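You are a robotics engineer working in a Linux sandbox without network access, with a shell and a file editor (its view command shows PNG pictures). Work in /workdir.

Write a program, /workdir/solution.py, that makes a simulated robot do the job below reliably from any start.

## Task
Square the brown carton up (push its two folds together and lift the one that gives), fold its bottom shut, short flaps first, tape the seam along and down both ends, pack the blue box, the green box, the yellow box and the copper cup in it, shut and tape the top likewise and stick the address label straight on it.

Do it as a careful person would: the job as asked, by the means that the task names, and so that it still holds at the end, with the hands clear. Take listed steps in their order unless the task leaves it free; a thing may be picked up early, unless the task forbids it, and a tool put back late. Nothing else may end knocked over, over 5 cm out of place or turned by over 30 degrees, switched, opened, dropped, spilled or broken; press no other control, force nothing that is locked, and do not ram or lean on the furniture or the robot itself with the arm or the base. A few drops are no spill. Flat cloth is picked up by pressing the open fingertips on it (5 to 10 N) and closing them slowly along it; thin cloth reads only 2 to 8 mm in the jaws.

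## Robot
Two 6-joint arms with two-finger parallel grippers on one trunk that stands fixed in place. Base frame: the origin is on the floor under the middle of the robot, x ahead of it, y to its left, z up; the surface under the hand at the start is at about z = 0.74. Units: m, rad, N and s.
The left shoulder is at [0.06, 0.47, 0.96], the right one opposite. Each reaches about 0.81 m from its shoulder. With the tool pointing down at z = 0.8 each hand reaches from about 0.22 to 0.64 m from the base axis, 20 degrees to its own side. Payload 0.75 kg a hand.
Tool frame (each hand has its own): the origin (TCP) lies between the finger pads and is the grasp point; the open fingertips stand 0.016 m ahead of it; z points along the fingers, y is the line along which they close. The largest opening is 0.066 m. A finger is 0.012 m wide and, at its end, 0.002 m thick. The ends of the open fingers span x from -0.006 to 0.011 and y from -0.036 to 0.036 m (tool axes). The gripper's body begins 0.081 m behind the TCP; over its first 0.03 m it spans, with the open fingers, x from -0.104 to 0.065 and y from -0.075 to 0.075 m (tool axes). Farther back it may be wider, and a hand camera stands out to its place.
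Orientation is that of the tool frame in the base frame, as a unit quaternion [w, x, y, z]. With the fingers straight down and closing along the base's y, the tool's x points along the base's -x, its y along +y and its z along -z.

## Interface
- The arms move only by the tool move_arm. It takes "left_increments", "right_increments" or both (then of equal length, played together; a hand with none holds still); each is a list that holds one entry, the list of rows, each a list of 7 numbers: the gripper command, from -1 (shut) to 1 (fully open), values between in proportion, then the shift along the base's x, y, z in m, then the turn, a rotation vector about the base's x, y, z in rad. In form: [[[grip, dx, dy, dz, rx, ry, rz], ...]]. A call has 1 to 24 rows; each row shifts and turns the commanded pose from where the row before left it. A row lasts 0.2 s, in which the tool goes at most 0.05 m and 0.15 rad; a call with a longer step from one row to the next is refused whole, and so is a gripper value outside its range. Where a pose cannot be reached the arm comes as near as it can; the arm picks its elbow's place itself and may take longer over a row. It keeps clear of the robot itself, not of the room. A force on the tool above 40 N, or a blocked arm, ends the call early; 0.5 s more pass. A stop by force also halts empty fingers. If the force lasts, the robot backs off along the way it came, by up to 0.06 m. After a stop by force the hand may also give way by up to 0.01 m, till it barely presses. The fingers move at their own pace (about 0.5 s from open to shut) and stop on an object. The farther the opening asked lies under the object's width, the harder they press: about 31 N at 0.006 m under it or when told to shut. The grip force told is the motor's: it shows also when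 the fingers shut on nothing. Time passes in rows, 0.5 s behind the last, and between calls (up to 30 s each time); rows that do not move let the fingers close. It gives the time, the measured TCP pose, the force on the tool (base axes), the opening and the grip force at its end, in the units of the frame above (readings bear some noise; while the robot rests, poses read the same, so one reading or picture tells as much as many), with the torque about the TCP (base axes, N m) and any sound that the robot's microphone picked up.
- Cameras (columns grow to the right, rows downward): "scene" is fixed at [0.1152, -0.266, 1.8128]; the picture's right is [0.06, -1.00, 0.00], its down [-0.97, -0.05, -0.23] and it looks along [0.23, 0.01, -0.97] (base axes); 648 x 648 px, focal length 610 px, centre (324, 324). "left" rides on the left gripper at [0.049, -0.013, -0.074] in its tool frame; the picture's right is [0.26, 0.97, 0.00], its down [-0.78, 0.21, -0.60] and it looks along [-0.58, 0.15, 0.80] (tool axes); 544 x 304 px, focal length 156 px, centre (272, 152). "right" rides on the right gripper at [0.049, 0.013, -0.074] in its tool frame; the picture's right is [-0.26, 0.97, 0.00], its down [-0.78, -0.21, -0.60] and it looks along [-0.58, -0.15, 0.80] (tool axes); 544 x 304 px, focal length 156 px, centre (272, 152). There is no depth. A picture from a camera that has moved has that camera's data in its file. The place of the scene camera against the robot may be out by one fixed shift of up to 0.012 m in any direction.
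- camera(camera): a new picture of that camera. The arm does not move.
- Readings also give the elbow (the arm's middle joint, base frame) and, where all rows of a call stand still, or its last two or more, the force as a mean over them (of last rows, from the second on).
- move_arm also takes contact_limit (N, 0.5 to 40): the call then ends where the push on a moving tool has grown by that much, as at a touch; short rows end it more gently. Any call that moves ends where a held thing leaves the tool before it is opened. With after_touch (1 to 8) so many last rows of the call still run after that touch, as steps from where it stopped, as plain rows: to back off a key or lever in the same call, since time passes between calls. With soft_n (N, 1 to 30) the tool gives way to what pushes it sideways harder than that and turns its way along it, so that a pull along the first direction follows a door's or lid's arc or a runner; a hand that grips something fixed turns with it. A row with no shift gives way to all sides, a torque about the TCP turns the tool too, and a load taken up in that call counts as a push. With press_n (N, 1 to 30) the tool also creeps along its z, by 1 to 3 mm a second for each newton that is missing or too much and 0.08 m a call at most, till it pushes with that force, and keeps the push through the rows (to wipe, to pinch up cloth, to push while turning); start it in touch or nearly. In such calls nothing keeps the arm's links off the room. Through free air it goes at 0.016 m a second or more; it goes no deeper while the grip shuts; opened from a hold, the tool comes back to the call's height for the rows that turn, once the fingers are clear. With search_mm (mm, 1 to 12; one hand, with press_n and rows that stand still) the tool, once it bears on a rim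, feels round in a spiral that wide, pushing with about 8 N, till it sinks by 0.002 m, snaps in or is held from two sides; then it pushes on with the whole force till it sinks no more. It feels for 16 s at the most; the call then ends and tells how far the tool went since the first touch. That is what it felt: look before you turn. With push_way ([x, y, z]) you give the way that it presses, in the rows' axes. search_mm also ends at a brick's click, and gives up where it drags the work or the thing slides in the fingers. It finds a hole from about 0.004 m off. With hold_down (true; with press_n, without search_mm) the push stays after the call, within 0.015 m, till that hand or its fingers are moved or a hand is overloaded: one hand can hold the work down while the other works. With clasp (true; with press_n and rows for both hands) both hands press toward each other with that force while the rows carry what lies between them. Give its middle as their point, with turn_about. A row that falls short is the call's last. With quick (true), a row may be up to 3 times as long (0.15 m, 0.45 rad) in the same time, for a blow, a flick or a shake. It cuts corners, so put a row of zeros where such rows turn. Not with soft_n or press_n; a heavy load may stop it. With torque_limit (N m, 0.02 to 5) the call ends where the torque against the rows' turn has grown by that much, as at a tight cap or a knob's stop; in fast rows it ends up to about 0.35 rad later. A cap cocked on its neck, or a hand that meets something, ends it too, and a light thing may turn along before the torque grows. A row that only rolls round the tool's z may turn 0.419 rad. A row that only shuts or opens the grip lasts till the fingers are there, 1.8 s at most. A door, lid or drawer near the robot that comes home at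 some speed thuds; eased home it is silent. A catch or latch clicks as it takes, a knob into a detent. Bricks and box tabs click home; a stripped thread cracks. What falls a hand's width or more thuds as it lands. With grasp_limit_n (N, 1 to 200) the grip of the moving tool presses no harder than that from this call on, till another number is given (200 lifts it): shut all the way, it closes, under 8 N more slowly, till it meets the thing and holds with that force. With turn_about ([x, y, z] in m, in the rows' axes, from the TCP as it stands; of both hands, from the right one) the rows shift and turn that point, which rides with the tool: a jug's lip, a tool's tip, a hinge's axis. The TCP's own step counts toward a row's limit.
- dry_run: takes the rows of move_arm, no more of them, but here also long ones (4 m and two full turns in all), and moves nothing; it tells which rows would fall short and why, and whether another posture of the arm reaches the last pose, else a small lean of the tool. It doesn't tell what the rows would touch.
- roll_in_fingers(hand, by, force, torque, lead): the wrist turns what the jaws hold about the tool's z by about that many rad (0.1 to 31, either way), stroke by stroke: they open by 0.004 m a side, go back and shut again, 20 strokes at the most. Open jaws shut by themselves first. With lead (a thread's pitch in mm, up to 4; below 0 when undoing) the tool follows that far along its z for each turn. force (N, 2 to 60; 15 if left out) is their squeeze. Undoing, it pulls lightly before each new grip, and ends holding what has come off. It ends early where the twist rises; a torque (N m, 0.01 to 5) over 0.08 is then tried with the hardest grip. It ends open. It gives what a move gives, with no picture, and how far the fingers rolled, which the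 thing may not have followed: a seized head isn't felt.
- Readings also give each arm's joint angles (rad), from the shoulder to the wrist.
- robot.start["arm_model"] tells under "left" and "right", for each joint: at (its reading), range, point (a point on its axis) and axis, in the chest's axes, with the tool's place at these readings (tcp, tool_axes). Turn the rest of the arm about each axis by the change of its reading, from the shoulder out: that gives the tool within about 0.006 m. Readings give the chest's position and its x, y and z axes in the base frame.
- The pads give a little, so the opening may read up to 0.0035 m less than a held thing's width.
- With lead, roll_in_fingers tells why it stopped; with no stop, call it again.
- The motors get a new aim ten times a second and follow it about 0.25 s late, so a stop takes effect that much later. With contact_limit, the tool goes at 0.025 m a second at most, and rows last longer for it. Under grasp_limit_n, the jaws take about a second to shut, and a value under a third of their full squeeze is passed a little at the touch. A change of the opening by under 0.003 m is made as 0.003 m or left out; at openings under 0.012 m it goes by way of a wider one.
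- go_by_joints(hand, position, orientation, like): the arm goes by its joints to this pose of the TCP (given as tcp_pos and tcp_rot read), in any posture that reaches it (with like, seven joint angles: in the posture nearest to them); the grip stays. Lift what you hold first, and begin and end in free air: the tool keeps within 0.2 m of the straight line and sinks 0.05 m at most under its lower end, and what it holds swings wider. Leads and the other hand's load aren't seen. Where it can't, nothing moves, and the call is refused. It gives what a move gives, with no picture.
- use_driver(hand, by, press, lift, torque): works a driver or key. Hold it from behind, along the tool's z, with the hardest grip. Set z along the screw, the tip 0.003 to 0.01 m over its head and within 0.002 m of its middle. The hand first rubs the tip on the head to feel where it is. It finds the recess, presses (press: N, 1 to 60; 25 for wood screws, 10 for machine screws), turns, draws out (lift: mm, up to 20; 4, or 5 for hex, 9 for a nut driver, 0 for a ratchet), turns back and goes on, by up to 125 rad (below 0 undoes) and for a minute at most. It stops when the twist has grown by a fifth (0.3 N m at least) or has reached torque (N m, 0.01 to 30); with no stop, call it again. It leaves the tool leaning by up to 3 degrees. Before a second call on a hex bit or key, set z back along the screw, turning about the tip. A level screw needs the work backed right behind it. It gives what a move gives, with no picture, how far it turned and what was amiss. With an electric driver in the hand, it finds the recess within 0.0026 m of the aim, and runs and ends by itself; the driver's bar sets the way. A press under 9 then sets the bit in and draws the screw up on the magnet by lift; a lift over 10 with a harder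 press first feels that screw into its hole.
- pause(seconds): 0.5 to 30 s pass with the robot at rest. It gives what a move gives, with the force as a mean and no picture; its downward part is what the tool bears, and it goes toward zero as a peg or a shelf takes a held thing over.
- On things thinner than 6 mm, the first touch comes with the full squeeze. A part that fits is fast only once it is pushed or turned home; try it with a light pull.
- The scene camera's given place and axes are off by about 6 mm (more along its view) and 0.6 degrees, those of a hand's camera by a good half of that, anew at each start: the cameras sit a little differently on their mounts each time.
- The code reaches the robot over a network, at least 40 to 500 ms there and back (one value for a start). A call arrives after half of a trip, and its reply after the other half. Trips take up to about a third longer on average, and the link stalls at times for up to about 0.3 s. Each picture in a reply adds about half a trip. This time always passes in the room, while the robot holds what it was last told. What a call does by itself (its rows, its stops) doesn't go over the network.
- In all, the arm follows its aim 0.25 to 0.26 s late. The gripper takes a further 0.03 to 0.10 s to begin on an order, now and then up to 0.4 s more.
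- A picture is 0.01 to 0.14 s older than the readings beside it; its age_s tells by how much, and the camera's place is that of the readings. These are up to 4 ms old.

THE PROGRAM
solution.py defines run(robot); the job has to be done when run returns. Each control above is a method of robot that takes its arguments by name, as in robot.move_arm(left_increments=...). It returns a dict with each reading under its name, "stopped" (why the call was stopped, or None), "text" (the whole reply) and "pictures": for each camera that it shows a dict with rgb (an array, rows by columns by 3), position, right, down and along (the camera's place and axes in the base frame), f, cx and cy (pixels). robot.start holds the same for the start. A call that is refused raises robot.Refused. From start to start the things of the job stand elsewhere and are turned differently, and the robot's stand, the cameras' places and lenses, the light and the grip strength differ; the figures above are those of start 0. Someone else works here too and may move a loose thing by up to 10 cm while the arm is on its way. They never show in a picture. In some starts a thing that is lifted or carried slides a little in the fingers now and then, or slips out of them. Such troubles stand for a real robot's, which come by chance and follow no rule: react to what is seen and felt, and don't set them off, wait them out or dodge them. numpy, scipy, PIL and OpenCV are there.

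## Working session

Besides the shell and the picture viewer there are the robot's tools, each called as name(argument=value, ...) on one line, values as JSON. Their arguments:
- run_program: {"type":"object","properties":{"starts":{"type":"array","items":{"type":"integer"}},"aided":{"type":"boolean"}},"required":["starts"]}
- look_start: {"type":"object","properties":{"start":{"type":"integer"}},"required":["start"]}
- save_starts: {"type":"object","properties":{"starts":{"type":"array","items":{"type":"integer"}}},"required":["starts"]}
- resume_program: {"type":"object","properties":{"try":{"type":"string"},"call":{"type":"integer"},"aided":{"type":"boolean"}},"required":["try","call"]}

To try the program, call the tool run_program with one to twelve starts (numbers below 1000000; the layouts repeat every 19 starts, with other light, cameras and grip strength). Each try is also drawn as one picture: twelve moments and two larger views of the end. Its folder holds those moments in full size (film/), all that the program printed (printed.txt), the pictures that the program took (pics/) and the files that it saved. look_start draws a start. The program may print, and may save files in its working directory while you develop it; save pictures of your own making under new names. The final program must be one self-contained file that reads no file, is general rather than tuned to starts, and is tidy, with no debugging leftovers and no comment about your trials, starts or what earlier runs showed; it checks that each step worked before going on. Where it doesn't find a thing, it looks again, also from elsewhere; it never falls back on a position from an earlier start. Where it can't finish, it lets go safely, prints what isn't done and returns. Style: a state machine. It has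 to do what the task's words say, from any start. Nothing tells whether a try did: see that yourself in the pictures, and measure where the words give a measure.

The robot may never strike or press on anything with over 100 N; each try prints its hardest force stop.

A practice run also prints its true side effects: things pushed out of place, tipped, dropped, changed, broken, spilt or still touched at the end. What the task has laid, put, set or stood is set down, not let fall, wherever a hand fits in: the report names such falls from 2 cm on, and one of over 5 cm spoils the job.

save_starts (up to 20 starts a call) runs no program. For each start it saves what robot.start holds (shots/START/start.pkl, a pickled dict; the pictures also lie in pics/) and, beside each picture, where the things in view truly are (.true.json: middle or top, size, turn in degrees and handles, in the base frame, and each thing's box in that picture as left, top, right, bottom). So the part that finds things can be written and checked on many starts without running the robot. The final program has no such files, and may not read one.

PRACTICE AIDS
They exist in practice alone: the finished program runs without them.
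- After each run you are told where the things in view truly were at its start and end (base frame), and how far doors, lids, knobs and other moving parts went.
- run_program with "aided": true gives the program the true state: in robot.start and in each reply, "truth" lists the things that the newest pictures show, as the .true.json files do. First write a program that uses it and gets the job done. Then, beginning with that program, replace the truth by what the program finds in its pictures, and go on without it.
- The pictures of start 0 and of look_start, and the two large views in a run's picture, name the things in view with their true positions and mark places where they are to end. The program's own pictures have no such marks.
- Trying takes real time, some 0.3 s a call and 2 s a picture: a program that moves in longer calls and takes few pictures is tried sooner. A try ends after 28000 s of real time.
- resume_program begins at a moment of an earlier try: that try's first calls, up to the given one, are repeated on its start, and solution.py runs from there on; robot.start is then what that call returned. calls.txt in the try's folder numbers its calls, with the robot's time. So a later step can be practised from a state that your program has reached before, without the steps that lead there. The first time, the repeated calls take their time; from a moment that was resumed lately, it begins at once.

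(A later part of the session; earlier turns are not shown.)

```bash
cd /workdir; cat src/40_things.py src/50_bench.py
```

```text
# ---------------------------------------------------------------- things

# A colour: its bounds in hue, saturation and brightness (the table has 1), and the mix of red, green and blue
# that drops at the edge of something that has it.
Tint = namedtuple("Tint", "low high mix")
BROWN = Tint((18, 0.22, 0.12), (42, 1, 2), (1, 0, -1))
ORANGE = Tint((20, 0.55, 0.15), (42, 1, 2), (1, 0, -1))
COPPER = Tint((2, 0.2, 0.2), (27, 1, 2), (1.5, -1, -0.5))
RED = Tint((-20, 0.45, 0.2), (12, 1, 2), (1, -1, 0))
YELLOW = Tint((41, 0.35, 0.25), (62, 1, 2), (0.5, 0.5, -1))
GREEN = Tint((85, 0.18, 0.15), (165, 1, 2), (-1, 2, -1))
BLUE = Tint((190, 0.3, 0.15), (235, 1, 2), (-1, 0, 1))
WHITE = Tint((-60, 0, 0.68), (300, 0.16, 2), (0.3, 0.3, 0.3))
DARK = Tint((-60, 0, 0), (300, 0.33, 0.5), (-0.3, -0.3, -0.3))

# What a thing looks like is given in parts: a unit shape, the matrix that sizes and places it, and a colour.
Part = namedtuple("Part", "hull M tint")
CUBE = ConvexHull(list(itertools.product((1, -1), repeat=3)))
DRUM, BOWL = (ConvexHull([heading(angle) * (1 if z > 0 else foot) + Z * z for angle in rad(np.arange(0, 360, 15)) for z in (1, -1)])
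              for foot in (1, 0.82))


def part(T, half, tint=None, hull=CUBE):
    return Part(hull, T * np.append(half, 1), tint)


def corners(boxes):
    return np.concatenate([apply(T, CUBE.points * half) for T, half in boxes])


ROBOT_PLATE = (pose((-0.12, 0, 0.733)), (0.3, 0.6, 0.1))


class Thing:
    """Something that stands on the table, as a box with x along its length. T is None till it has been seen."""

    yaws, least_match = range(0, 180, 10), 0.12

    def __init__(self, name, size, tint=None, round_=False):
        self.name, self.half, self.tint, self.round = name, np.array(size) / 2, tint, round_
        self.T = None

    def at(self, x, y, yaw, floor=TABLE):
        return planar(x, y, yaw, floor + self.half[2])

    def guesses(self, x, y):
        """The poses that a search for it tries at a place."""
        return [self.at(x, y, yaw) for yaw in rad(self.yaws)]

    def boxes(self):
        return [(self.T, self.half)]

    def parts(self):
        return [part(self.T, self.half, self.tint, BOWL if self.round else CUBE)]


def make_items():
    return [Thing("green box", (0.07, 0.052, 0.028), GREEN), Thing("yellow box", (0.06, 0.036, 0.024), YELLOW),
            Thing("blue box", (0.105, 0.042, 0.032), BLUE), Thing("copper cup", (0.052, 0.052, 0.042), COPPER, round_=True)]


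LABEL_HALF = vec(0.057, 0.038, 0.0002)


class Feeder(Thing):
    """The label feeder; the label lies on top and stands out over its edge along x."""

    yaws, least_match = range(100, 260, 8), 0.5

    def __init__(self):
        super().__init__("label feeder", (0.118, 0.12, 0.075), DARK)

    @property
    def label(self):
        return self.T @ pose((0.026, 0, self.half[2]))

    def parts(self):
        return [part(self.T @ pose((-0.004, 0, 0)), (0.054, 0.0595, self.half[2]), DARK), part(self.label, LABEL_HALF, WHITE)]


HANDLE, ROLL, ROLLER = vec(-0.0885, -0.0163, 0), vec(0.037, 0.0085, 0), vec(0.1415, -0.0505, 0)
HANDLE_HALF, ROLL_HALF, ROLLER_HALF = vec(0.0645, 0.01, 0.0145), vec(0.054, 0.054, 0.024), vec(0.012, 0.012, 0.026)


class Gun(Thing):
    """The tape gun; x points from its handle to its nose and z along the roll's axis."""

    yaws, least_match = range(-90, 90, 5), 0.6

    def __init__(self):
        super().__init__("tape gun", (0.307, 0.125, 0.058))
        self.home = None

    def boxes(self):
        return placed(self.T, [(pose(HANDLE), HANDLE_HALF), (pose(ROLL), ROLL_HALF + Z * 0.005),
                               (pose((0.12, -0.035, 0)), vec(0.034, 0.028, 0.029))])

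    def parts(self):
        return [part(self.T @ pose(HANDLE), HANDLE_HALF, RED), part(self.T @ pose(ROLL), ROLL_HALF, ORANGE, DRUM)]


class Leaflet(Thing):
    """The leaning leaflet, known by its two lowest pictures; its frame is in the middle of its foot."""

    yaws, least_match = range(-12, 13, 3), 0.25
    SHEET = pose(R=turn(Y * rad(24)))

    def __init__(self):
        super().__init__("leaflet", (0, 0.42, 0))

    def boxes(self):
        return [(self.T @ self.SHEET @ pose((0.05, 0, 0.15)), vec(0.055, 0.215, 0.155))]

    def parts(self):
        return [part(self.T @ self.SHEET @ pose((0, y, 0.051)), (0.001, 0.047, 0.035), BROWN) for y in (0.102, -0.1)]


FINGER_END = ConvexHull([(x, y, z) for z, xs, ys in ((0.016, (-0.0026, 0.0075), (0.0006, 0.0024)),
                                                     (-0.012, (-0.0078, 0.0135), (0.0006, 0.0135))) for x in xs for y in ys])


class Fingers:
    """The ends of a hand's fingers as they stand now."""

    def __init__(self, arm):
        self.ends = [part(arm.pose @ pose(Y * side * arm.width / 2), (1, side, 1), DARK, FINGER_END) for side in (1, -1)]

    def parts(self):
        return self.ends


CARD, FLAP = 0.0034, 0.075
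INNER_LENGTH, INNER_WIDTH = 0.22, 0.15
HALF_LENGTH, HALF_WIDTH, HALF_HEIGHT = INNER_LENGTH / 2 + CARD, INNER_WIDTH / 2 + CARD, 0.05
SHORT_HINGE, LONG_HINGE = vec(0.112, 0, 0.0475), vec(0, 0.0765, 0.0515)
BOTTOM, TOP = 1, -1
FLAPS = list(itertools.product((BOTTOM, TOP), (1, -1)))
FLAT, SQUARE = rad(2), rad(90)
# How the carton rests: its roll about the seam, and the height of its middle over the table.
WAYS = BOTTOM_UP, ON_FRONT, UPRIGHT, ON_BACK = (0, 0.1265), (90, HALF_WIDTH), (180, 0.052), (-90, HALF_WIDTH)


def resting(x, y, yaw, way):
    roll, height = way
    return planar(x, y, yaw, TABLE + height) @ pose(R=turn(X * rad(roll)))


class Carton:
    """Its frame has x along the seam, y from the front wall to the back wall and z towards the bottom.
    The front wall keeps its place in that frame when the angle at the corners changes."""

    name, least_match = "carton", 0.4

    def __init__(self, T=None, angle=SQUARE):
        self.T, self.angle, self.rigid = T, angle, False
        self.short = dict.fromkeys(FLAPS, 0.0)
        self.long = dict.fromkeys(FLAPS, 0.0)

    def guesses(self, x, y):
        if self.angle < rad(20):
            return [resting(x, y, yaw, ON_FRONT) for yaw in rad(range(-160, -20, 4))]
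        return [resting(x, y, yaw, way) for way in WAYS for yaw in rad(range(-180, 180, 10))]

    @property
    def way(self):
        roll = math.atan2(self.T[2, 1], self.T[2, 2])
        return min(WAYS, key=lambda way: abs(wrap(rad(way[0]) - roll)))

    @property
    def upper_end(self):
        """The end that is up or, if the carton lies, the one that is to come up."""
        return TOP if self.way == UPRIGHT or self.way != BOTTOM_UP and self.rigid else BOTTOM

    @property
    def seam_frame(self):
        """Frame in the middle of the upper opening, with x along the seam, away from the left arm."""
        x, y, z = apply(self.T, (heading(self.angle) - Y) * INNER_WIDTH / 2 + Z * LONG_HINGE * self.upper_end)
        return planar(x, y, wrap(bearing(self.T[:3, 0]) + rad(40), math.pi) - rad(40), z)

    def set_flaps(self, flaps, angle):
        for side in (1, -1):
            flaps[self.upper_end, side] = angle

    def wall(self, long, side):
        """Frame in the middle of a wall, with x along it and y out of the carton."""
        across = heading(self.angle)
        middle = (across - Y) * INNER_WIDTH / 2 + side * (across * INNER_WIDTH if long else X * INNER_LENGTH) / 2
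        out = side * (Y if long else np.cross(across, Z))
        return pose(middle + out * CARD / 2, axes(Z, y=out))

    def flap(self, long, end, side):
        """Frame in the middle of a flap's hinge, with x along it and z towards its free edge."""
        angle, hinge = (self.long[end, side], LONG_HINGE) if long else (self.short[end, side], SHORT_HINGE)
        return self.wall(long, side) @ pose(Z * hinge[2] * end, turn(X * (angle if end == BOTTOM else math.pi - angle)))

    def shape(self):
        """Walls and flaps as boxes in the carton's frame."""
        boxes = []
        for long, side in itertools.product((True, False), (1, -1)):
            half = (INNER_LENGTH if long else INNER_WIDTH) / 2
            boxes.append((self.wall(long, side), vec(half, CARD / 2, HALF_HEIGHT)))
            boxes += [(self.flap(long, end, side) @ pose(Z * FLAP / 2), vec(half - 0.002, CARD / 2, FLAP / 2)) for end in (BOTTOM, TOP)]
        return boxes

    def boxes(self):
        return placed(self.T, self.shape())

    def parts(self):
        return [part(T, half, BROWN) for T, half in self.boxes()]

    def as_if(self, T=None, angle=None):
        other = copy.deepcopy(self)
        other.T, other.angle = self.T if T is None else T, angle or self.angle
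        return other
# ---------------------------------------------------------------- knowing the table

HOME = vec(-0.6, -0.6, 1.9, 0, 1.84, 0)
JOINT_SPREAD = rad([1.5, 1, 1, 4, 2, 3])
BEFORE_LOOKING = [(pose((0.5, 0, TABLE)), (0.5, 0.8, 0.09)), (pose((0.75, -0.2, 0.87), turn(Y * 0.3)), (0.14, 0.3, 0.2))]


class Bench:
    """The things on the table, and the cameras that keep track of them."""

    def __init__(self, body):
        self.body = body
        self.cameras = {arm: Camera(arm) for arm in (None, *body.arms)}
        self.carton, self.feeder, self.gun, self.leaflet = Carton(angle=FLAT), Feeder(), Gun(), Leaflet()
        self.items = make_items()
        self.area = self.near_edge = None
        self.unknown = BEFORE_LOOKING
        self.chance = np.random.default_rng(1)

    @property
    def all(self):
        return [self.carton, self.feeder, self.gun, *self.items, self.leaflet]

    def known(self, *left_out):
        return [thing for thing in self.all if thing.T is not None and thing not in left_out]

    def solids(self, *left_out):
        return Solids([ROBOT_PLATE, *self.unknown] + [box for thing in self.known(*left_out) for box in thing.boxes()])

    def park(self, *arms):
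        for arm in arms or self.body.arms:
            if np.abs(arm.read_joints - HOME).max() > 0.2:
                self.body.travel(arm, HOME + arm.offsets, self.solids())

    def look(self, arm=None):
        """A view from the scene camera or from that of an arm."""
        camera = self.cameras[arm]
        picture = self.body.call("camera", camera=camera.name)["pictures"][camera.name]
        return View(camera, picture, [ROBOT_PLATE] + [box for other in self.body.arms if other is not arm for box in other.boxes()])

    def agreement(self, thing, view):
        return view.agreement(thing, [piece for other in self.known(thing) for piece in other.parts()])

    def refine(self, thing, view, *knobs):
        """Fit the thing to the view; True if it is then seen where it is thought to be."""
        adjust([view], [thing], [table_knob(thing), *knobs], self.known(thing))
        share, count = self.agreement(thing, view)
        return share > 0.55 and count > 12

    def search(self, thing, view):
        """Look for the thing all over the view; its pose stays as it was if it is not there."""
        before = thing.T
        thing.T = pose((0.4, -0.1, TABLE)) if before is None else before
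        fixed = [piece for other in self.known(thing) if thing is self.leaflet for piece in other.parts()]
        for _ in range(2):
            match = view.search(thing, thing.guesses(*thing.T[:2, 3]), self.area, fixed)
        if match > thing.least_match and (thing is self.leaflet or self.refine(thing, view)):
            return True
        thing.T = before
        return False

    def locate(self, thing, view):
        """Bring the thing's pose up to date; False if the view does not show it."""
        before = thing.T
        if self.refine(thing, view):
            return True
        thing.T = before
        return self.search(thing, view)

    def refresh(self):
        """Get the arms out of sight and bring all that the scene camera shows up to date."""
        self.park()
        view, carton = self.look(), self.carton
        before = carton.T, carton.angle
        if not self.fit_carton(view):
            carton.T, carton.angle = before
            raise Setback("the carton is not to be seen")
        for thing in self.known(carton, self.leaflet):
            share, count = self.agreement(thing, view)
            if share < 0.5 and count > 25:
                self.locate(thing, view)
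        return view

    def glance(self):
        """Fit the carton anew while a hand is on it; it is then known to be near where it was."""
        carton, kept = self.carton, copy.deepcopy(vars(self.carton))
        if not self.refine(carton, self.look(), *self.carton_knobs()):
            vars(carton).update(kept)

    def carton_knobs(self):
        carton = self.carton
        loose = [key for key in FLAPS if carton.angle > rad(20) and carton.long[key] != SQUARE]
        return [flap_knob(carton.long, key, 0.05) for key in loose] + [number_knob(carton, "angle", 0.2 * (not carton.rigid), carton.angle)]

    def fit_carton(self, view):
        """Fit place and, while the tube can still shear, angle of the carton; from where it was, else from anywhere."""
        carton = self.carton
        for angle in [None, carton.angle] + ([] if carton.rigid else list(rad([90, 70, 50, 30, 15, 110, 2]))):
            if angle is not None:
                carton.angle = angle
                view.search(carton, carton.guesses(*carton.T[:2, 3]), self.area, [])
            for _ in range(2):
                self.refine(carton, view, *self.carton_knobs())
            if self.agreement(carton, view)[0] > 0.7:
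                return True
        return False

    def find_table(self, view):
        """The cells that belong to the table, and where its near edge is."""
        bright = cv2.morphologyEx(np.uint8(view.on_table(view.mask(WHITE)) > 0.5), cv2.MORPH_OPEN, np.ones((5, 5)))
        self.near_edge = GRID_X[np.argmax(bright[:, (GRID_Y > -0.4) & (GRID_Y < 0.3)].mean(1) > 0.2)]
        self.area = (GRID[..., 0] > self.near_edge - 0.02) & (GRID[..., 0] < 0.75) & (GRID[..., 1] < 0.45)

    def peek(self, arm, target):
        """Look at a point on the table with a hand's camera, from a place chosen by chance."""
        solids = self.solids()
        for _ in range(200):
            way = heading(bearing(target - arm.shoulder) + self.chance.uniform(-1.6, 1.6))
            R = leaning(way, self.chance.uniform(0, 0.9)) @ turn(Z * self.chance.uniform(-1.5, 1.5))
            sight = R @ unit(vec(-0.3, 0, 1))
            T = pose(target + sight * self.chance.uniform(0.14, 0.26) / min(sight[2], -0.5), R)
            choice = arm.choose(T[None, None], np.zeros(1), solids)
            if choice and choice.score > 0.6:
                try:
                    self.body.travel(arm, choice.joints[0], solids)
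                except Setback:
                    continue
                self.body.grip(arm, FULL_OPENING)
                return self.look(arm)
        raise Setback(f"the {arm.side} camera has no place to look from")

    def arm_knobs(self, arm):
        return [number_knob(arm, "offsets", JOINT_SPREAD, np.zeros(6)),
                pose_knob(arm, "base", arm.read_base, [0.004] * 3 + [0.003, 0.003, 0], arm.read_base)]

    def camera_knob(self, arm):
        camera = self.cameras[arm]
        if arm is None:
            return pose_knob(camera, "mount", camera.given, [0.01] * 3 + [0.01] * 3, camera.given)
        return pose_knob(camera, "mount", pose(FINGERTIP), [0.0002] * 3 + [0.005] * 3)

    def survey(self):
        """Find all things, and learn from many views of them how arms and cameras differ from their readings."""
        body = self.body
        self.park()
        scene = self.look()
        self.find_table(scene)
        for thing in self.all:
            self.search(thing, scene)
        if self.carton.T is None:
            raise Setback("the carton is not to be seen")
        self.unknown = BEFORE_LOOKING[:1 if self.leaflet.T is not None else 2]
        left_fold, right_fold = apply(self.carton.T, [(-0.11, -HALF_WIDTH, 0), (0.26, -HALF_WIDTH, 0)])
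        targets = {body.right: [(left_fold + right_fold) / 2] * 7 + [right_fold - Y * 0.08] * 3,
                   body.left: [left_fold] * 7 + [left_fold + Y * 0.18] * 3}
        views = [scene]
        for arm, points in targets.items():
            mine = []
            for point in points:
                mine.append(self.peek(arm, point))
                if len(mine) <= 3:
                    adjust(mine[-1:], [Fingers(arm)], [pose_knob(self.cameras[arm], "mount", pose(), [0.003] * 3 + [0] * 3)])
            self.park(arm)
            adjust(mine, [self.carton], self.arm_knobs(arm), reaches=(40, 25, 15, 8))
            views += mine
        if self.agreement(self.carton, self.look())[0] < 0.55:
            raise Setback("the carton was moved")
        self.calibrate(views, (8, 5))
        for thing in self.all:
            if thing.T is None and not any(self.search(thing, view) for view in views[::-1]) and thing is not self.leaflet:
                raise Setback(f"the {thing.name} is not to be seen")
        self.calibrate(views, (5, 3, 3))
        if np.median([self.agreement(self.carton, view)[0] for view in views]) < 0.7:
            raise Setback("the cameras do not agree")
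        self.search(self.leaflet, scene)
        self.find_table(scene)
        self.unknown = []
        body.rebase(*body.arms)

    def calibrate(self, views, reaches):
        things = self.known(self.leaflet)
        knobs = [knob for arm in self.body.arms for knob in self.arm_knobs(arm)]
        adjust(views, things, knobs + [self.camera_knob(arm) for arm in self.cameras] + [table_knob(thing) for thing in things],
               reaches=reaches)
```

```bash
cd /workdir; cat src/45_seeing.py src/60_turning.py src/62_flaps.py
```

```text
# ---------------------------------------------------------------- seeing

CELL = 0.004
GRID_X, GRID_Y = np.arange(0.1, 0.85, CELL), np.arange(-0.85, 0.55, CELL)
GRID = np.stack(np.meshgrid(GRID_X, GRID_Y, [TABLE], indexing="ij"), -1)[:, :, 0]
Edges = namedtuple("Edges", "index local pixels normals expected")


def rim(piece, eye):
    """The edges that make a part's outline as seen from the eye, in its unit shape."""
    hull = piece.hull
    front = hull.equations @ np.linalg.solve(piece.M, np.append(eye, 1)) > 0
    faces, opposite = np.nonzero(front[:, None] & ~front[hull.neighbors])
    return hull.points[hull.simplices[faces[:, None], (opposite[:, None] + (1, 2)) % 3]]


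def entry(piece, eye, points):
    """At what share of the way from the eye to each point a part begins; infinite where the ray misses it."""
    planes = piece.hull.equations @ np.linalg.inv(piece.M)
    rate = (points - eye) @ planes[:, :3].T + 1e-12
    share = -(planes @ np.append(eye, 1)) / rate
    first, last = np.where(rate < 0, share, 0).max(1), np.where(rate > 0, share, np.inf).min(1)
    return np.where(first < last, first, np.inf)


def sample(image, pixels):
    pixels = pixels.astype(np.float32).clip(-9, 9999)
    return cv2.remap(image, pixels[..., 0], pixels[..., 1], cv2.INTER_LINEAR)


class Camera:
    """Where a camera sits, in the base frame or on an arm's tool, and what white looks like to it."""

    def __init__(self, arm=None):
        self.arm, self.name = arm, arm.side if arm else "scene"
        self.mount = self.given = self.white = None


class View:
    """A picture, with the readings that place it and the boxes of the robot that may hide things in it."""

    def __init__(self, camera, picture, screens):
        self.camera, self.screens = camera, [part(T, half) for T, half in screens]
        self.focus, self.centre = picture["f"], vec(picture["cx"], picture["cy"]) - 0.5
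        self.readings = camera.arm and (camera.arm.read_joints, camera.arm.read_pose)
        rgb = picture["rgb"].astype(np.float32)
        if camera.mount is None:
            given = pose(picture["position"], axes(picture["along"], x=picture["right"]))
            camera.mount = camera.given = np.linalg.inv(camera.arm.read_pose) @ given if camera.arm else given
            seen = self.on_table(rgb)[(GRID_X > 0.25) & (GRID_X < 0.55)].reshape(-1, 3)
            light = seen.min(1)
            camera.white = np.median(seen[light >= np.quantile(light[light > 0], 0.85)], 0)
        self.rgb = cv2.GaussianBlur(rgb / camera.white, (0, 0), 0.6)
        self.hsv = cv2.cvtColor(self.rgb, cv2.COLOR_RGB2HSV)
        self.hsv[..., 0] = (self.hsv[..., 0] + 60) % 360 - 60

    @property
    def T(self):
        return self.camera.arm.true_pose(*self.readings) @ self.camera.mount if self.readings else self.camera.mount

    def project(self, points):
        seen = apply(np.linalg.inv(self.T), points)
        return self.centre + self.focus * seen[..., :2] / seen[..., 2:].clip(1e-4)

    def mask(self, tint):
        return ((self.hsv >= tint.low) & (self.hsv <= tint.high)).all(-1).astype(np.float32)

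    def on_table(self, image):
        """The picture laid onto the table's grid."""
        return sample(image, self.project(GRID))

    def cover(self, piece, origin, shape):
        """The cells of a grid on the table that a part hides."""
        eye, points = self.T[:3, 3], apply(piece.M, piece.hull.points)
        shadow = eye + (points - eye) * ((eye[2] - TABLE) / (eye[2] - points[:, 2:]).clip(0.01))
        outline = cv2.convexHull(np.int32(16 * (shadow - origin)[:, 1::-1] / CELL))
        return cv2.fillConvexPoly(np.zeros(shape, np.uint8), outline, 1, shift=4) > 0

    def outline(self, parts, others):
        """Points on the outline of the parts that ought to show: their part, their place on it and the way out."""
        T, eye, found = self.T, self.T[:3, 3], []
        for i, piece in enumerate(parts):
            for a, b in rim(piece, eye):
                rays = unit(apply(piece.M, [a, b]) - eye)
                normal = unit(np.cross(*rays))
                normal *= np.sign(normal @ (eye - apply(piece.M, piece.hull.points.mean(0))))
                count = math.ceil(np.linalg.norm(rays[1] - rays[0]) * self.focus / 4 - 0.25)
                found += [(i, *local, *normal) for local in a + (b - a) * (np.arange(count)[:, None] + 0.5) / max(count, 1)]
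        found = np.array(found)
        index, local, normals = found[:, 0].astype(int), found[:, 1:4], found[:, 4:]
        points = on_parts(parts, index, local)
        beside = points + normals * 2.5 * np.linalg.norm(points - eye, axis=1, keepdims=True) / self.focus
        pixels = self.project(points)
        shows = ((pixels > 3) & (pixels < np.array(self.rgb.shape[1::-1]) - 4)).all(1)
        for piece in parts + others + self.screens:
            alike = np.array([mine.tint == piece.tint for mine in parts])[index]
            shows &= entry(piece, eye, beside) > np.where(alike, 1e9, 0.99)
        return index[shows], local[shows], pixels[shows], unit(normals[shows] @ T[:3, :2])

    def edges(self, parts, others, reach):
        """Where the outline of the parts is in fact, if within reach (px) of where it is expected."""
        index, local, pixels, normals = self.outline(parts, others)
        found, open_ = np.zeros(len(index), bool), np.ones(len(index), bool)
        offsets = np.arange(-reach - 3, reach + 3.1, 0.5)
        for tint in {parts[i].tint for i in index}:
            mine = np.array([piece.tint == tint for piece in parts])[index]
            lines = pixels[mine, None] + normals[mine, None] * offsets[:, None]
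            level, inside = sample(self.rgb, lines) @ tint.mix, sample(self.mask(tint), lines) > 0.4
            shaded = sample(self.mask(DARK) if self.readings and tint not in (DARK, WHITE) else 0 * self.rgb[..., 0], lines) > 0.5
            drop = level[:, 4:-8] - level[:, 8:-4]
            fits = (inside[:, 1:-11] | inside[:, 3:-9]) & ~inside[:, 12:] & ~shaded[:, 12:] & (drop > 0.04)
            rows, best = np.arange(len(drop)), np.where(fits, drop, 0).argmax(1).clip(1, drop.shape[1] - 2)
            before, peak, after = (drop[rows, best + step] for step in (-1, 0, 1))
            shift = offsets[6 + best] + 0.25 * ((after - before) / (2 * peak - before - after).clip(1e-6)).clip(-2, 2)
            pixels[mine] += normals[mine] * shift[:, None]
            found[mine], open_[mine] = fits[rows, best], ~shaded[:, len(offsets) // 2 + 6]
        return Edges(index[found], local[found], pixels[found], normals[found], np.count_nonzero(open_ | found))

    def misses(self, parts, edges):
        return ((self.project(on_parts(parts, edges.index, edges.local)) - edges.pixels) * edges.normals).sum(1)

    def agreement(self, thing, others):
        """The share of the thing's outline that is seen where it should be, and how many points of it ought to show."""
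        parts = thing.parts()
        edges = self.edges(parts, others, 3)
        return np.count_nonzero(np.abs(self.misses(parts, edges)) < 2) / max(edges.expected, 1), edges.expected

    def search(self, thing, poses, area, others):
        """Slide the thing, from each of the poses, over the area's cells; put it where its colours match best."""
        size, best, seen = 161, (0.0, poses[0]), {}
        taken = np.any([self.cover(piece, GRID[0, 0], area.shape) for piece in others] + [np.zeros_like(area)], 0)
        for thing.T in poses:
            parts = thing.parts()
            origin = thing.T[:3, 3] - CELL * (size // 2)
            covers = [self.cover(piece, origin, (size, size)) for piece in parts]
            score = 0
            for tint in {piece.tint for piece in parts}:
                if tint not in seen:
                    seen[tint] = self.on_table(self.mask(tint)) * ~taken
                inside = np.zeros((size, size), bool)
                for piece, cover in zip(parts, covers):
                    inside[cover] = piece.tint == tint
                around = cv2.dilate(np.uint8(inside), np.ones((9, 9))) > inside
                kernel = np.float32(inside / max(inside.sum(), 1) - around / max(around.sum(), 1))
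                score = score + cv2.filter2D(seen[tint], -1, kernel, borderType=cv2.BORDER_CONSTANT)
            cell = np.unravel_index(np.argmax(score * area), area.shape)
            if score[cell] > best[0]:
                best = (score[cell], moved(thing.T, flat(GRID[cell] - thing.T[:3, 3])))
        thing.T = best[1]
        return best[0]


def on_parts(parts, index, local):
    M = np.array([piece.M for piece in parts])[index]
    return np.einsum("nij,nj->ni", M[:, :3, :3], local) + M[:, :3, 3]


# Something that a fit may change: put(values) sets it, now holds its present values, spread tells how large they likely are.
Knob = namedtuple("Knob", "put now spread")


def number_knob(owner, name, spread, expected):
    return Knob(lambda values: setattr(owner, name, expected + values.reshape(np.shape(expected))),
                np.atleast_1d(getattr(owner, name) - expected), np.atleast_1d(spread))


def flap_knob(flaps, key, spread):
    present = flaps[key]
    return Knob(lambda values: flaps.update({key: present + values[0]}), np.zeros(1), vec(spread))


def pose_knob(owner, name, frame, spread, expected=None):
    """Shifts along and turns about the axes of the frame, away from the expected pose (or the present one)."""
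    present = np.linalg.inv(frame) @ getattr(owner, name)
    start = present if expected is None else np.linalg.inv(frame) @ expected
    now = present @ np.linalg.inv(start)
    return Knob(lambda values: setattr(owner, name, frame @ pose(values[:3], turn(values[3:])) @ start),
                np.r_[now[:3, 3], turn_of(now[:3, :3])], np.array(spread))


def table_knob(thing):
    return pose_knob(thing, "T", pose(thing.T[:3, 3]), (0.04, 0.04, 0, 0, 0, 0.2))


def adjust(views, things, knobs, others=(), reaches=(10, 5, 3)):
    """Turn the knobs till the things' outlines lie on the edges seen in the views."""
    spread = np.concatenate([knob.spread for knob in knobs])
    splits = np.cumsum([len(knob.spread) for knob in knobs])[:-1]
    free = np.diag(spread)[spread > 0]
    x = np.concatenate([knob.now for knob in knobs])[spread > 0] / spread[spread > 0]

    def misses(values, sightings):
        for knob, mine in zip(knobs, np.split(values @ free, splits)):
            knob.put(mine)
        parts = {thing: thing.parts() for thing in things}
        return np.concatenate([view.misses(parts[thing], edges) for view, thing, edges in sightings])

    for reach in reaches:
        sightings = [(view, thing, view.edges(thing.parts(), [piece for other in (*things, *others) if other is not thing
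                                                              for piece in other.parts()], reach))
                     for view in views for thing in things]
        now = misses(x, sightings)
        slope = np.column_stack([(misses(x + step, sightings) - now) / 1e-3 for step in 1e-3 * np.eye(len(x))])
        change = np.zeros(len(x))
        for width in reach * vec(1, 0.7, 0.5, 0.35, 0.25, 0.25, 0.25):
            weighted = slope.T / (1 + ((now + slope @ change) / width) ** 2) / (reach / 2) ** 2
            change = -np.linalg.solve(weighted @ slope + np.eye(len(x)), weighted @ now + x)
        x += change
        misses(x, sightings)
# ---------------------------------------------------------------- moving and turning the carton

CLASP_OPENING, CLASP_SQUEEZE = 0.04, 0.009
PINCH_OPENING = 0.05


def carton_path(carton, goal, held, hop):
    """Poses of the carton, led by its point held, to the goal. If it is to rest on another face there, the edge
    between the two faces is drawn to its last place while that point rises over it; then it rolls over this edge."""
    start = carton.T
    down, new_down = -start[2, :3], -goal[2, :3]
    rolls = abs(down @ new_down) < 0.5
    edge, axis, peak = held, X, 0.0
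    if rolls:
        points = corners(carton.shape())
        edge, axis = sum(d * (points @ d).max() for d in (down, new_down)), goal[:3, :3] @ np.cross(new_down, down)
        peak = math.atan2((edge - held) @ new_down, (edge - held) @ down)
    first, last, yaw = apply(start, edge), apply(goal, edge), wrap(bearing(start[:3, 0]) - bearing(goal[:3, 0]))

    def rolled(angle):
        return swung(goal, last, axis * (angle - math.pi / 2)) if rolls else goal

    path = [start]
    for part in np.linspace(0, 1, 2 + int(max(peak / 0.18, abs(yaw) / 0.25, np.linalg.norm(last - first) / 0.04))):
        to_go = 1 - part ** (2 if rolls else 1)
        path.append(moved(swung(rolled(peak * part), last, Z * yaw * to_go), flat(first - last) * to_go + Z * hop))
    if rolls:
        path += [moved(rolled(peak + (math.pi / 2 - peak) * part), Z * (hop + (0.003 - hop) * part)) for part in (0.25, 0.5, 0.75, 1)]
    return np.array(path + [goal])


def clear_path(carton, path, solids):
    """Least distance between the carton, all along the path, and the solids."""
    return solids.gap([box for T in path[1:] for box in placed(T, carton.shape())])


def flap_grips(arm, carton, flap):
    """Tool poses in the carton's frame that pinch the edge of the long flap with this frame, and their costs."""
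    own, grips, costs = Solids(carton.shape()), [], []
    for slant, place, flip in itertools.product(rad(np.arange(-60, 61, 15)), (-0.07, -0.035, 0, 0.035, 0.07), (1, -1)):
        grips.append(flap @ pose((place, 0, FLAP - 0.01), axes(-Z * math.cos(slant) + X * math.sin(slant), y=flip * Y)))
        costs.append(0.15 * abs(slant) + 3 * abs(place))
    free = arm.hand_gap(np.array(grips), own, PINCH_OPENING) > 0.008
    return np.array(grips)[free], np.array(costs)[free]


def plan_pinch(arm, carton, goal, solids):
    """How one hand takes a long flap and leads the carton to the goal, and the carton's path; None if it cannot.
    To be stood up, it is taken by its upper flap, which bends outwards under the load."""
    lying, end, plans = carton.way in (ON_FRONT, ON_BACK), carton.upper_end, []
    for side in [int(np.sign(carton.T[2, 1]))] if lying else [1, -1]:
        path = carton_path(carton, goal, LONG_HINGE * vec(0, side, end), 0.01 if lying else 0.002)
        if clear_path(carton, path, solids) > 0.004:
            flap = carton.flap(True, end, side) @ pose(R=turn(X * end * rad(-12) * lying))
            grips, costs = flap_grips(arm, carton, flap)
            away = pose(flap[:3, 2] * 0.04)
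            choice = arm.choose(np.concatenate([[path[0] @ away], path, [goal @ away]])[None] @ grips[:, None], costs, solids, PINCH_OPENING)
            plans += [(choice, path)] if choice else []
    return max(plans, key=lambda plan: plan[0].score, default=None)


def pinch_and_lead(bench, arm, choice, goal):
    body = bench.body
    body.reach(arm, choice, PINCH_OPENING, bench.solids())
    body.go({arm: choice.poses[1]}, pace=0.012, fix=2, within=0.0015)
    body.grip(arm, 0)
    if arm.width < 0.0008:
        raise Setback("the flap is not between the fingers")
    for T in choice.poses[2:-1]:
        body.go({arm: T}, pace=0.015, fix=1, within=0.002)
    bench.carton.T = goal
    body.grip(arm, PINCH_OPENING)
    body.go({arm: choice.poses[-1]}, fix=1, within=0.005)


def best_places(bench, way, yaws, worth):
    """Poses in which the carton could rest that way with its seam at the yaws (degrees), the best first, with their worth."""
    carton, solids, rated = bench.carton, bench.solids(bench.carton, *bench.items), []
    now = bearing(carton.T[:3, 0])
    for x, y, yaw in itertools.product(np.arange(max(0.34, bench.near_edge + 0.1), 0.48, 0.02), np.arange(-0.28, -0.07, 0.02), rad(yaws)):
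        placed_carton = carton.as_if(resting(x, y, now + wrap(yaw - now, math.pi), way))
        if solids.gap(placed_carton.boxes()) > 0.012:
            rated.append((max(worth(placed_carton, solids), 0), placed_carton.T))
    return sorted(rated, key=lambda place: np.linalg.norm(place[1][:2, 3] - carton.T[:2, 3]) / 2 - place[0])


def bring(bench, way, yaws, worth):
    """True if the carton rests that way where worth(carton, solids) is good enough; if not, take a step towards that."""
    body, carton, solids = bench.body, bench.carton, bench.solids(bench.carton, *bench.items)
    present = worth(carton, solids) if carton.way == way else -np.inf
    if present > 0.45:
        return True
    for score, goal in best_places(bench, way, yaws, worth):
        if present > max(score - 0.2, 0):
            return True
        if carton.way == way and score == 0:
            break
        for arm in (body.right, body.left):
            plan = plan_pinch(arm, carton, goal, solids)
            if plan and plan[0].score > 0.3:
                choice, path = plan
                zone = [box for T in path for box in placed(T, carton.shape())] + [box for q in choice.joints for box in arm.boxes(q)]
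                if not clear_one(bench, zone):
                    pinch_and_lead(bench, arm, choice, goal)
                return False
    raise Setback("the carton cannot be brought to a place to work at")


def plan_clasp(arms, carton, goal, solids):
    """For each arm, how its fingertips press on an end wall and roll the carton to the goal."""
    held = goal[2, :3] * 0.035
    path = carton_path(carton, goal, held, 0.006)
    own, plan = Solids(carton.shape()), {}
    for arm in arms:
        out = X * (1 if carton.T[1, 0] * arm.shoulder[1] > 0 else -1)
        paths, costs = [], []
        for slant, round_, flip in itertools.product(rad([10, 20, 30, 40]), rad(np.arange(0, 360, 15)), (1, -1)):
            across = vec(0, math.cos(round_), math.sin(round_))
            R = axes(-out * math.cos(slant) + across * math.sin(slant), y=flip * np.cross(X, across))
            grip = pose(out * HALF_LENGTH + held - R @ vec(0.011 if R[:, 0] @ out < 0 else -0.006, 0, 0.016), R)
            if arm.hand_gap(grip, own, CLASP_OPENING) > 0.006:
                apart = moved(grip, out * 0.025)
                paths.append(np.concatenate([[path[0] @ apart], path @ grip, [goal @ apart]]))
                costs.append(0.6 * slant)
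        plan[arm] = arm.choose(np.array(paths), np.array(costs), solids, CLASP_OPENING)
        if plan[arm] is None:
            return None
    return plan


def clasp_and_lead(body, plan, solids):
    def axis(i):
        return unit(plan[body.left].poses[i, :3, 3] - plan[body.right].poses[i, :3, 3])

    def hands(i, gap):
        return {arm: moved(choice.poses[i], -arm.sign * gap * axis(i)) for arm, choice in plan.items()}

    for arm, choice in plan.items():
        body.grip(arm, CLASP_OPENING)
        body.travel(arm, choice.joints[0], solids)
    body.go(hands(1, 0.012), fix=1)
    body.go(hands(1, 0.003), pace=0.005, fix=1, within=0.0015)
    for i in range(1, len(plan[body.left].poses) - 1):
        body.go(hands(i, -CLASP_SQUEEZE), pace=0.008, fix=1, within=0.002, loose=axis(i))
    body.move(hands(-2, 0.008), pace=0.005)
    body.move(hands(-1, 0.0), pace=0.01, fix=1, within=0.004)
# ---------------------------------------------------------------- folding flaps

# The way of the shut fingertips round a short flap's hinge: inwards, upwards and their tilt. The card springs back
# by some 60 degrees, so the flap is bent that far into the carton.
SHORT_STROKE = [(-0.035, 0.11, 45), (-0.03, 0.04, 45), (-0.005, 0.048, 45), (0.02, 0.043, 45), (0.03, 0.02, 45),
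                (0.031, 0.001, 43), (0.027, -0.014, 36), (0.023, -0.017, 30), (0.02, -0.02, 24), (0.0175, -0.023, 18),
                (0.024, -0.004, 28), (0.012, 0.045, 32), (-0.02, 0.11, 35)]
DEEPEST = 9
STRADDLE = 0.053


def plan_short_flaps(body, carton, solids):
    plan = {}
    for arm in body.arms:
        out, hinge = X * arm.sign, X * arm.sign * SHORT_HINGE[0] + Z * (SHORT_HINGE - LONG_HINGE)
        path = [carton.seam_frame @ tips_at(hinge - out * inwards + Z * up, leaning(-out, rad(tilt))) for inwards, up, tilt in SHORT_STROKE]
        plan[arm] = arm.choose([path], 0, solids, 0)
    return plan


def fold_short_flaps(bench, plan):
    """Both hands fold the two short flaps at once, so that the carton stays where it is."""
    body = bench.body
    for arm, choice in plan.items():
        body.reach(arm, choice, 0, bench.solids())
    body.go({arm: choice.poses[1] for arm, choice in plan.items()}, fix=1, within=0.002)
    for i in range(2, len(SHORT_STROKE)):
        body.go({arm: choice.poses[i] for arm, choice in plan.items()},
                pace=0.006 if i <= DEEPEST else 0.015, spin=0.04, fix=1 + (i == DEEPEST), within=0.0015)
    bench.carton.set_flaps(bench.carton.short, SQUARE)


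def long_stroke(frame, side, along, R, outset):
    """The way of the shut fingertips round a long flap's hinge, from outset (degrees) outside till it is shut."""
    path = []
    for angle in rad([-outset, -10, 15, 35, 55, 70, 80, 90]):
        tip = vec(along, side * (LONG_HINGE[1] - 0.05 * math.sin(angle) + 0.005 * math.cos(angle)),
                  0.05 * math.cos(angle) + 0.005 * math.sin(angle))
        path.append(frame @ tips_at(tip, R))
    return [moved(path[0], Z * 0.075), *path]


def plan_long_flaps(body, carton, solids):
    """The right hand folds the near flap. The left folds the far one, then opens across the seam to hold both."""
    frame, tilts = carton.seam_frame, rad([42, 50, 58])
    far = [long_stroke(frame, 1, -0.06, leaning(heading(rad(-18)), tilt), 45) for tilt in tilts]
    near = [long_stroke(frame, -1, -0.04, leaning(Y, tilt - rad(22)), 30) for tilt in tilts]
    far = [path + [moved(path[-1], Z * 0.003 - path[-1][:3, 1] * STRADDLE / 2)] for path in far]
    near = [path + [moved(path[-1], Z * 0.06 - frame[:3, 1] * 0.06)] for path in near]
    return {body.left: body.left.choose(far, 0.4 * (tilts - tilts[0]), solids, STRADDLE),
            body.right: body.right.choose(near, 0.4 * (tilts[-1] - tilts), solids, 0)}


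def fold_long_flaps(bench, plan):
    """Shut the long flaps and leave the left hand on them. False if the short ones are in their way."""
    body = bench.body
    left, right = body.arms
    for arm, choice in plan.items():
        body.reach(arm, choice, 0, bench.solids())
    for i in range(1, len(plan[left].poses) - 1):
        body.go({arm: choice.poses[i] for arm, choice in plan.items()}, pace=0.02 if i == 1 else 0.006, fix=1, within=0.0015)
    bench.carton.set_flaps(bench.carton.long, SQUARE)
    start, closed = left.aim, left.opening
    for T, left.opening in zip(between(start, plan[left].poses[-1], 4), np.linspace(closed, STRADDLE, 5)[1:]):
        body.go({left: T})
    body.go({left: left.aim}, fix=1, within=0.002)
    body.press(left, -Z, 10, wait=8, hold_down=True)
    body.go({right: plan[right].poses[-1]})
```

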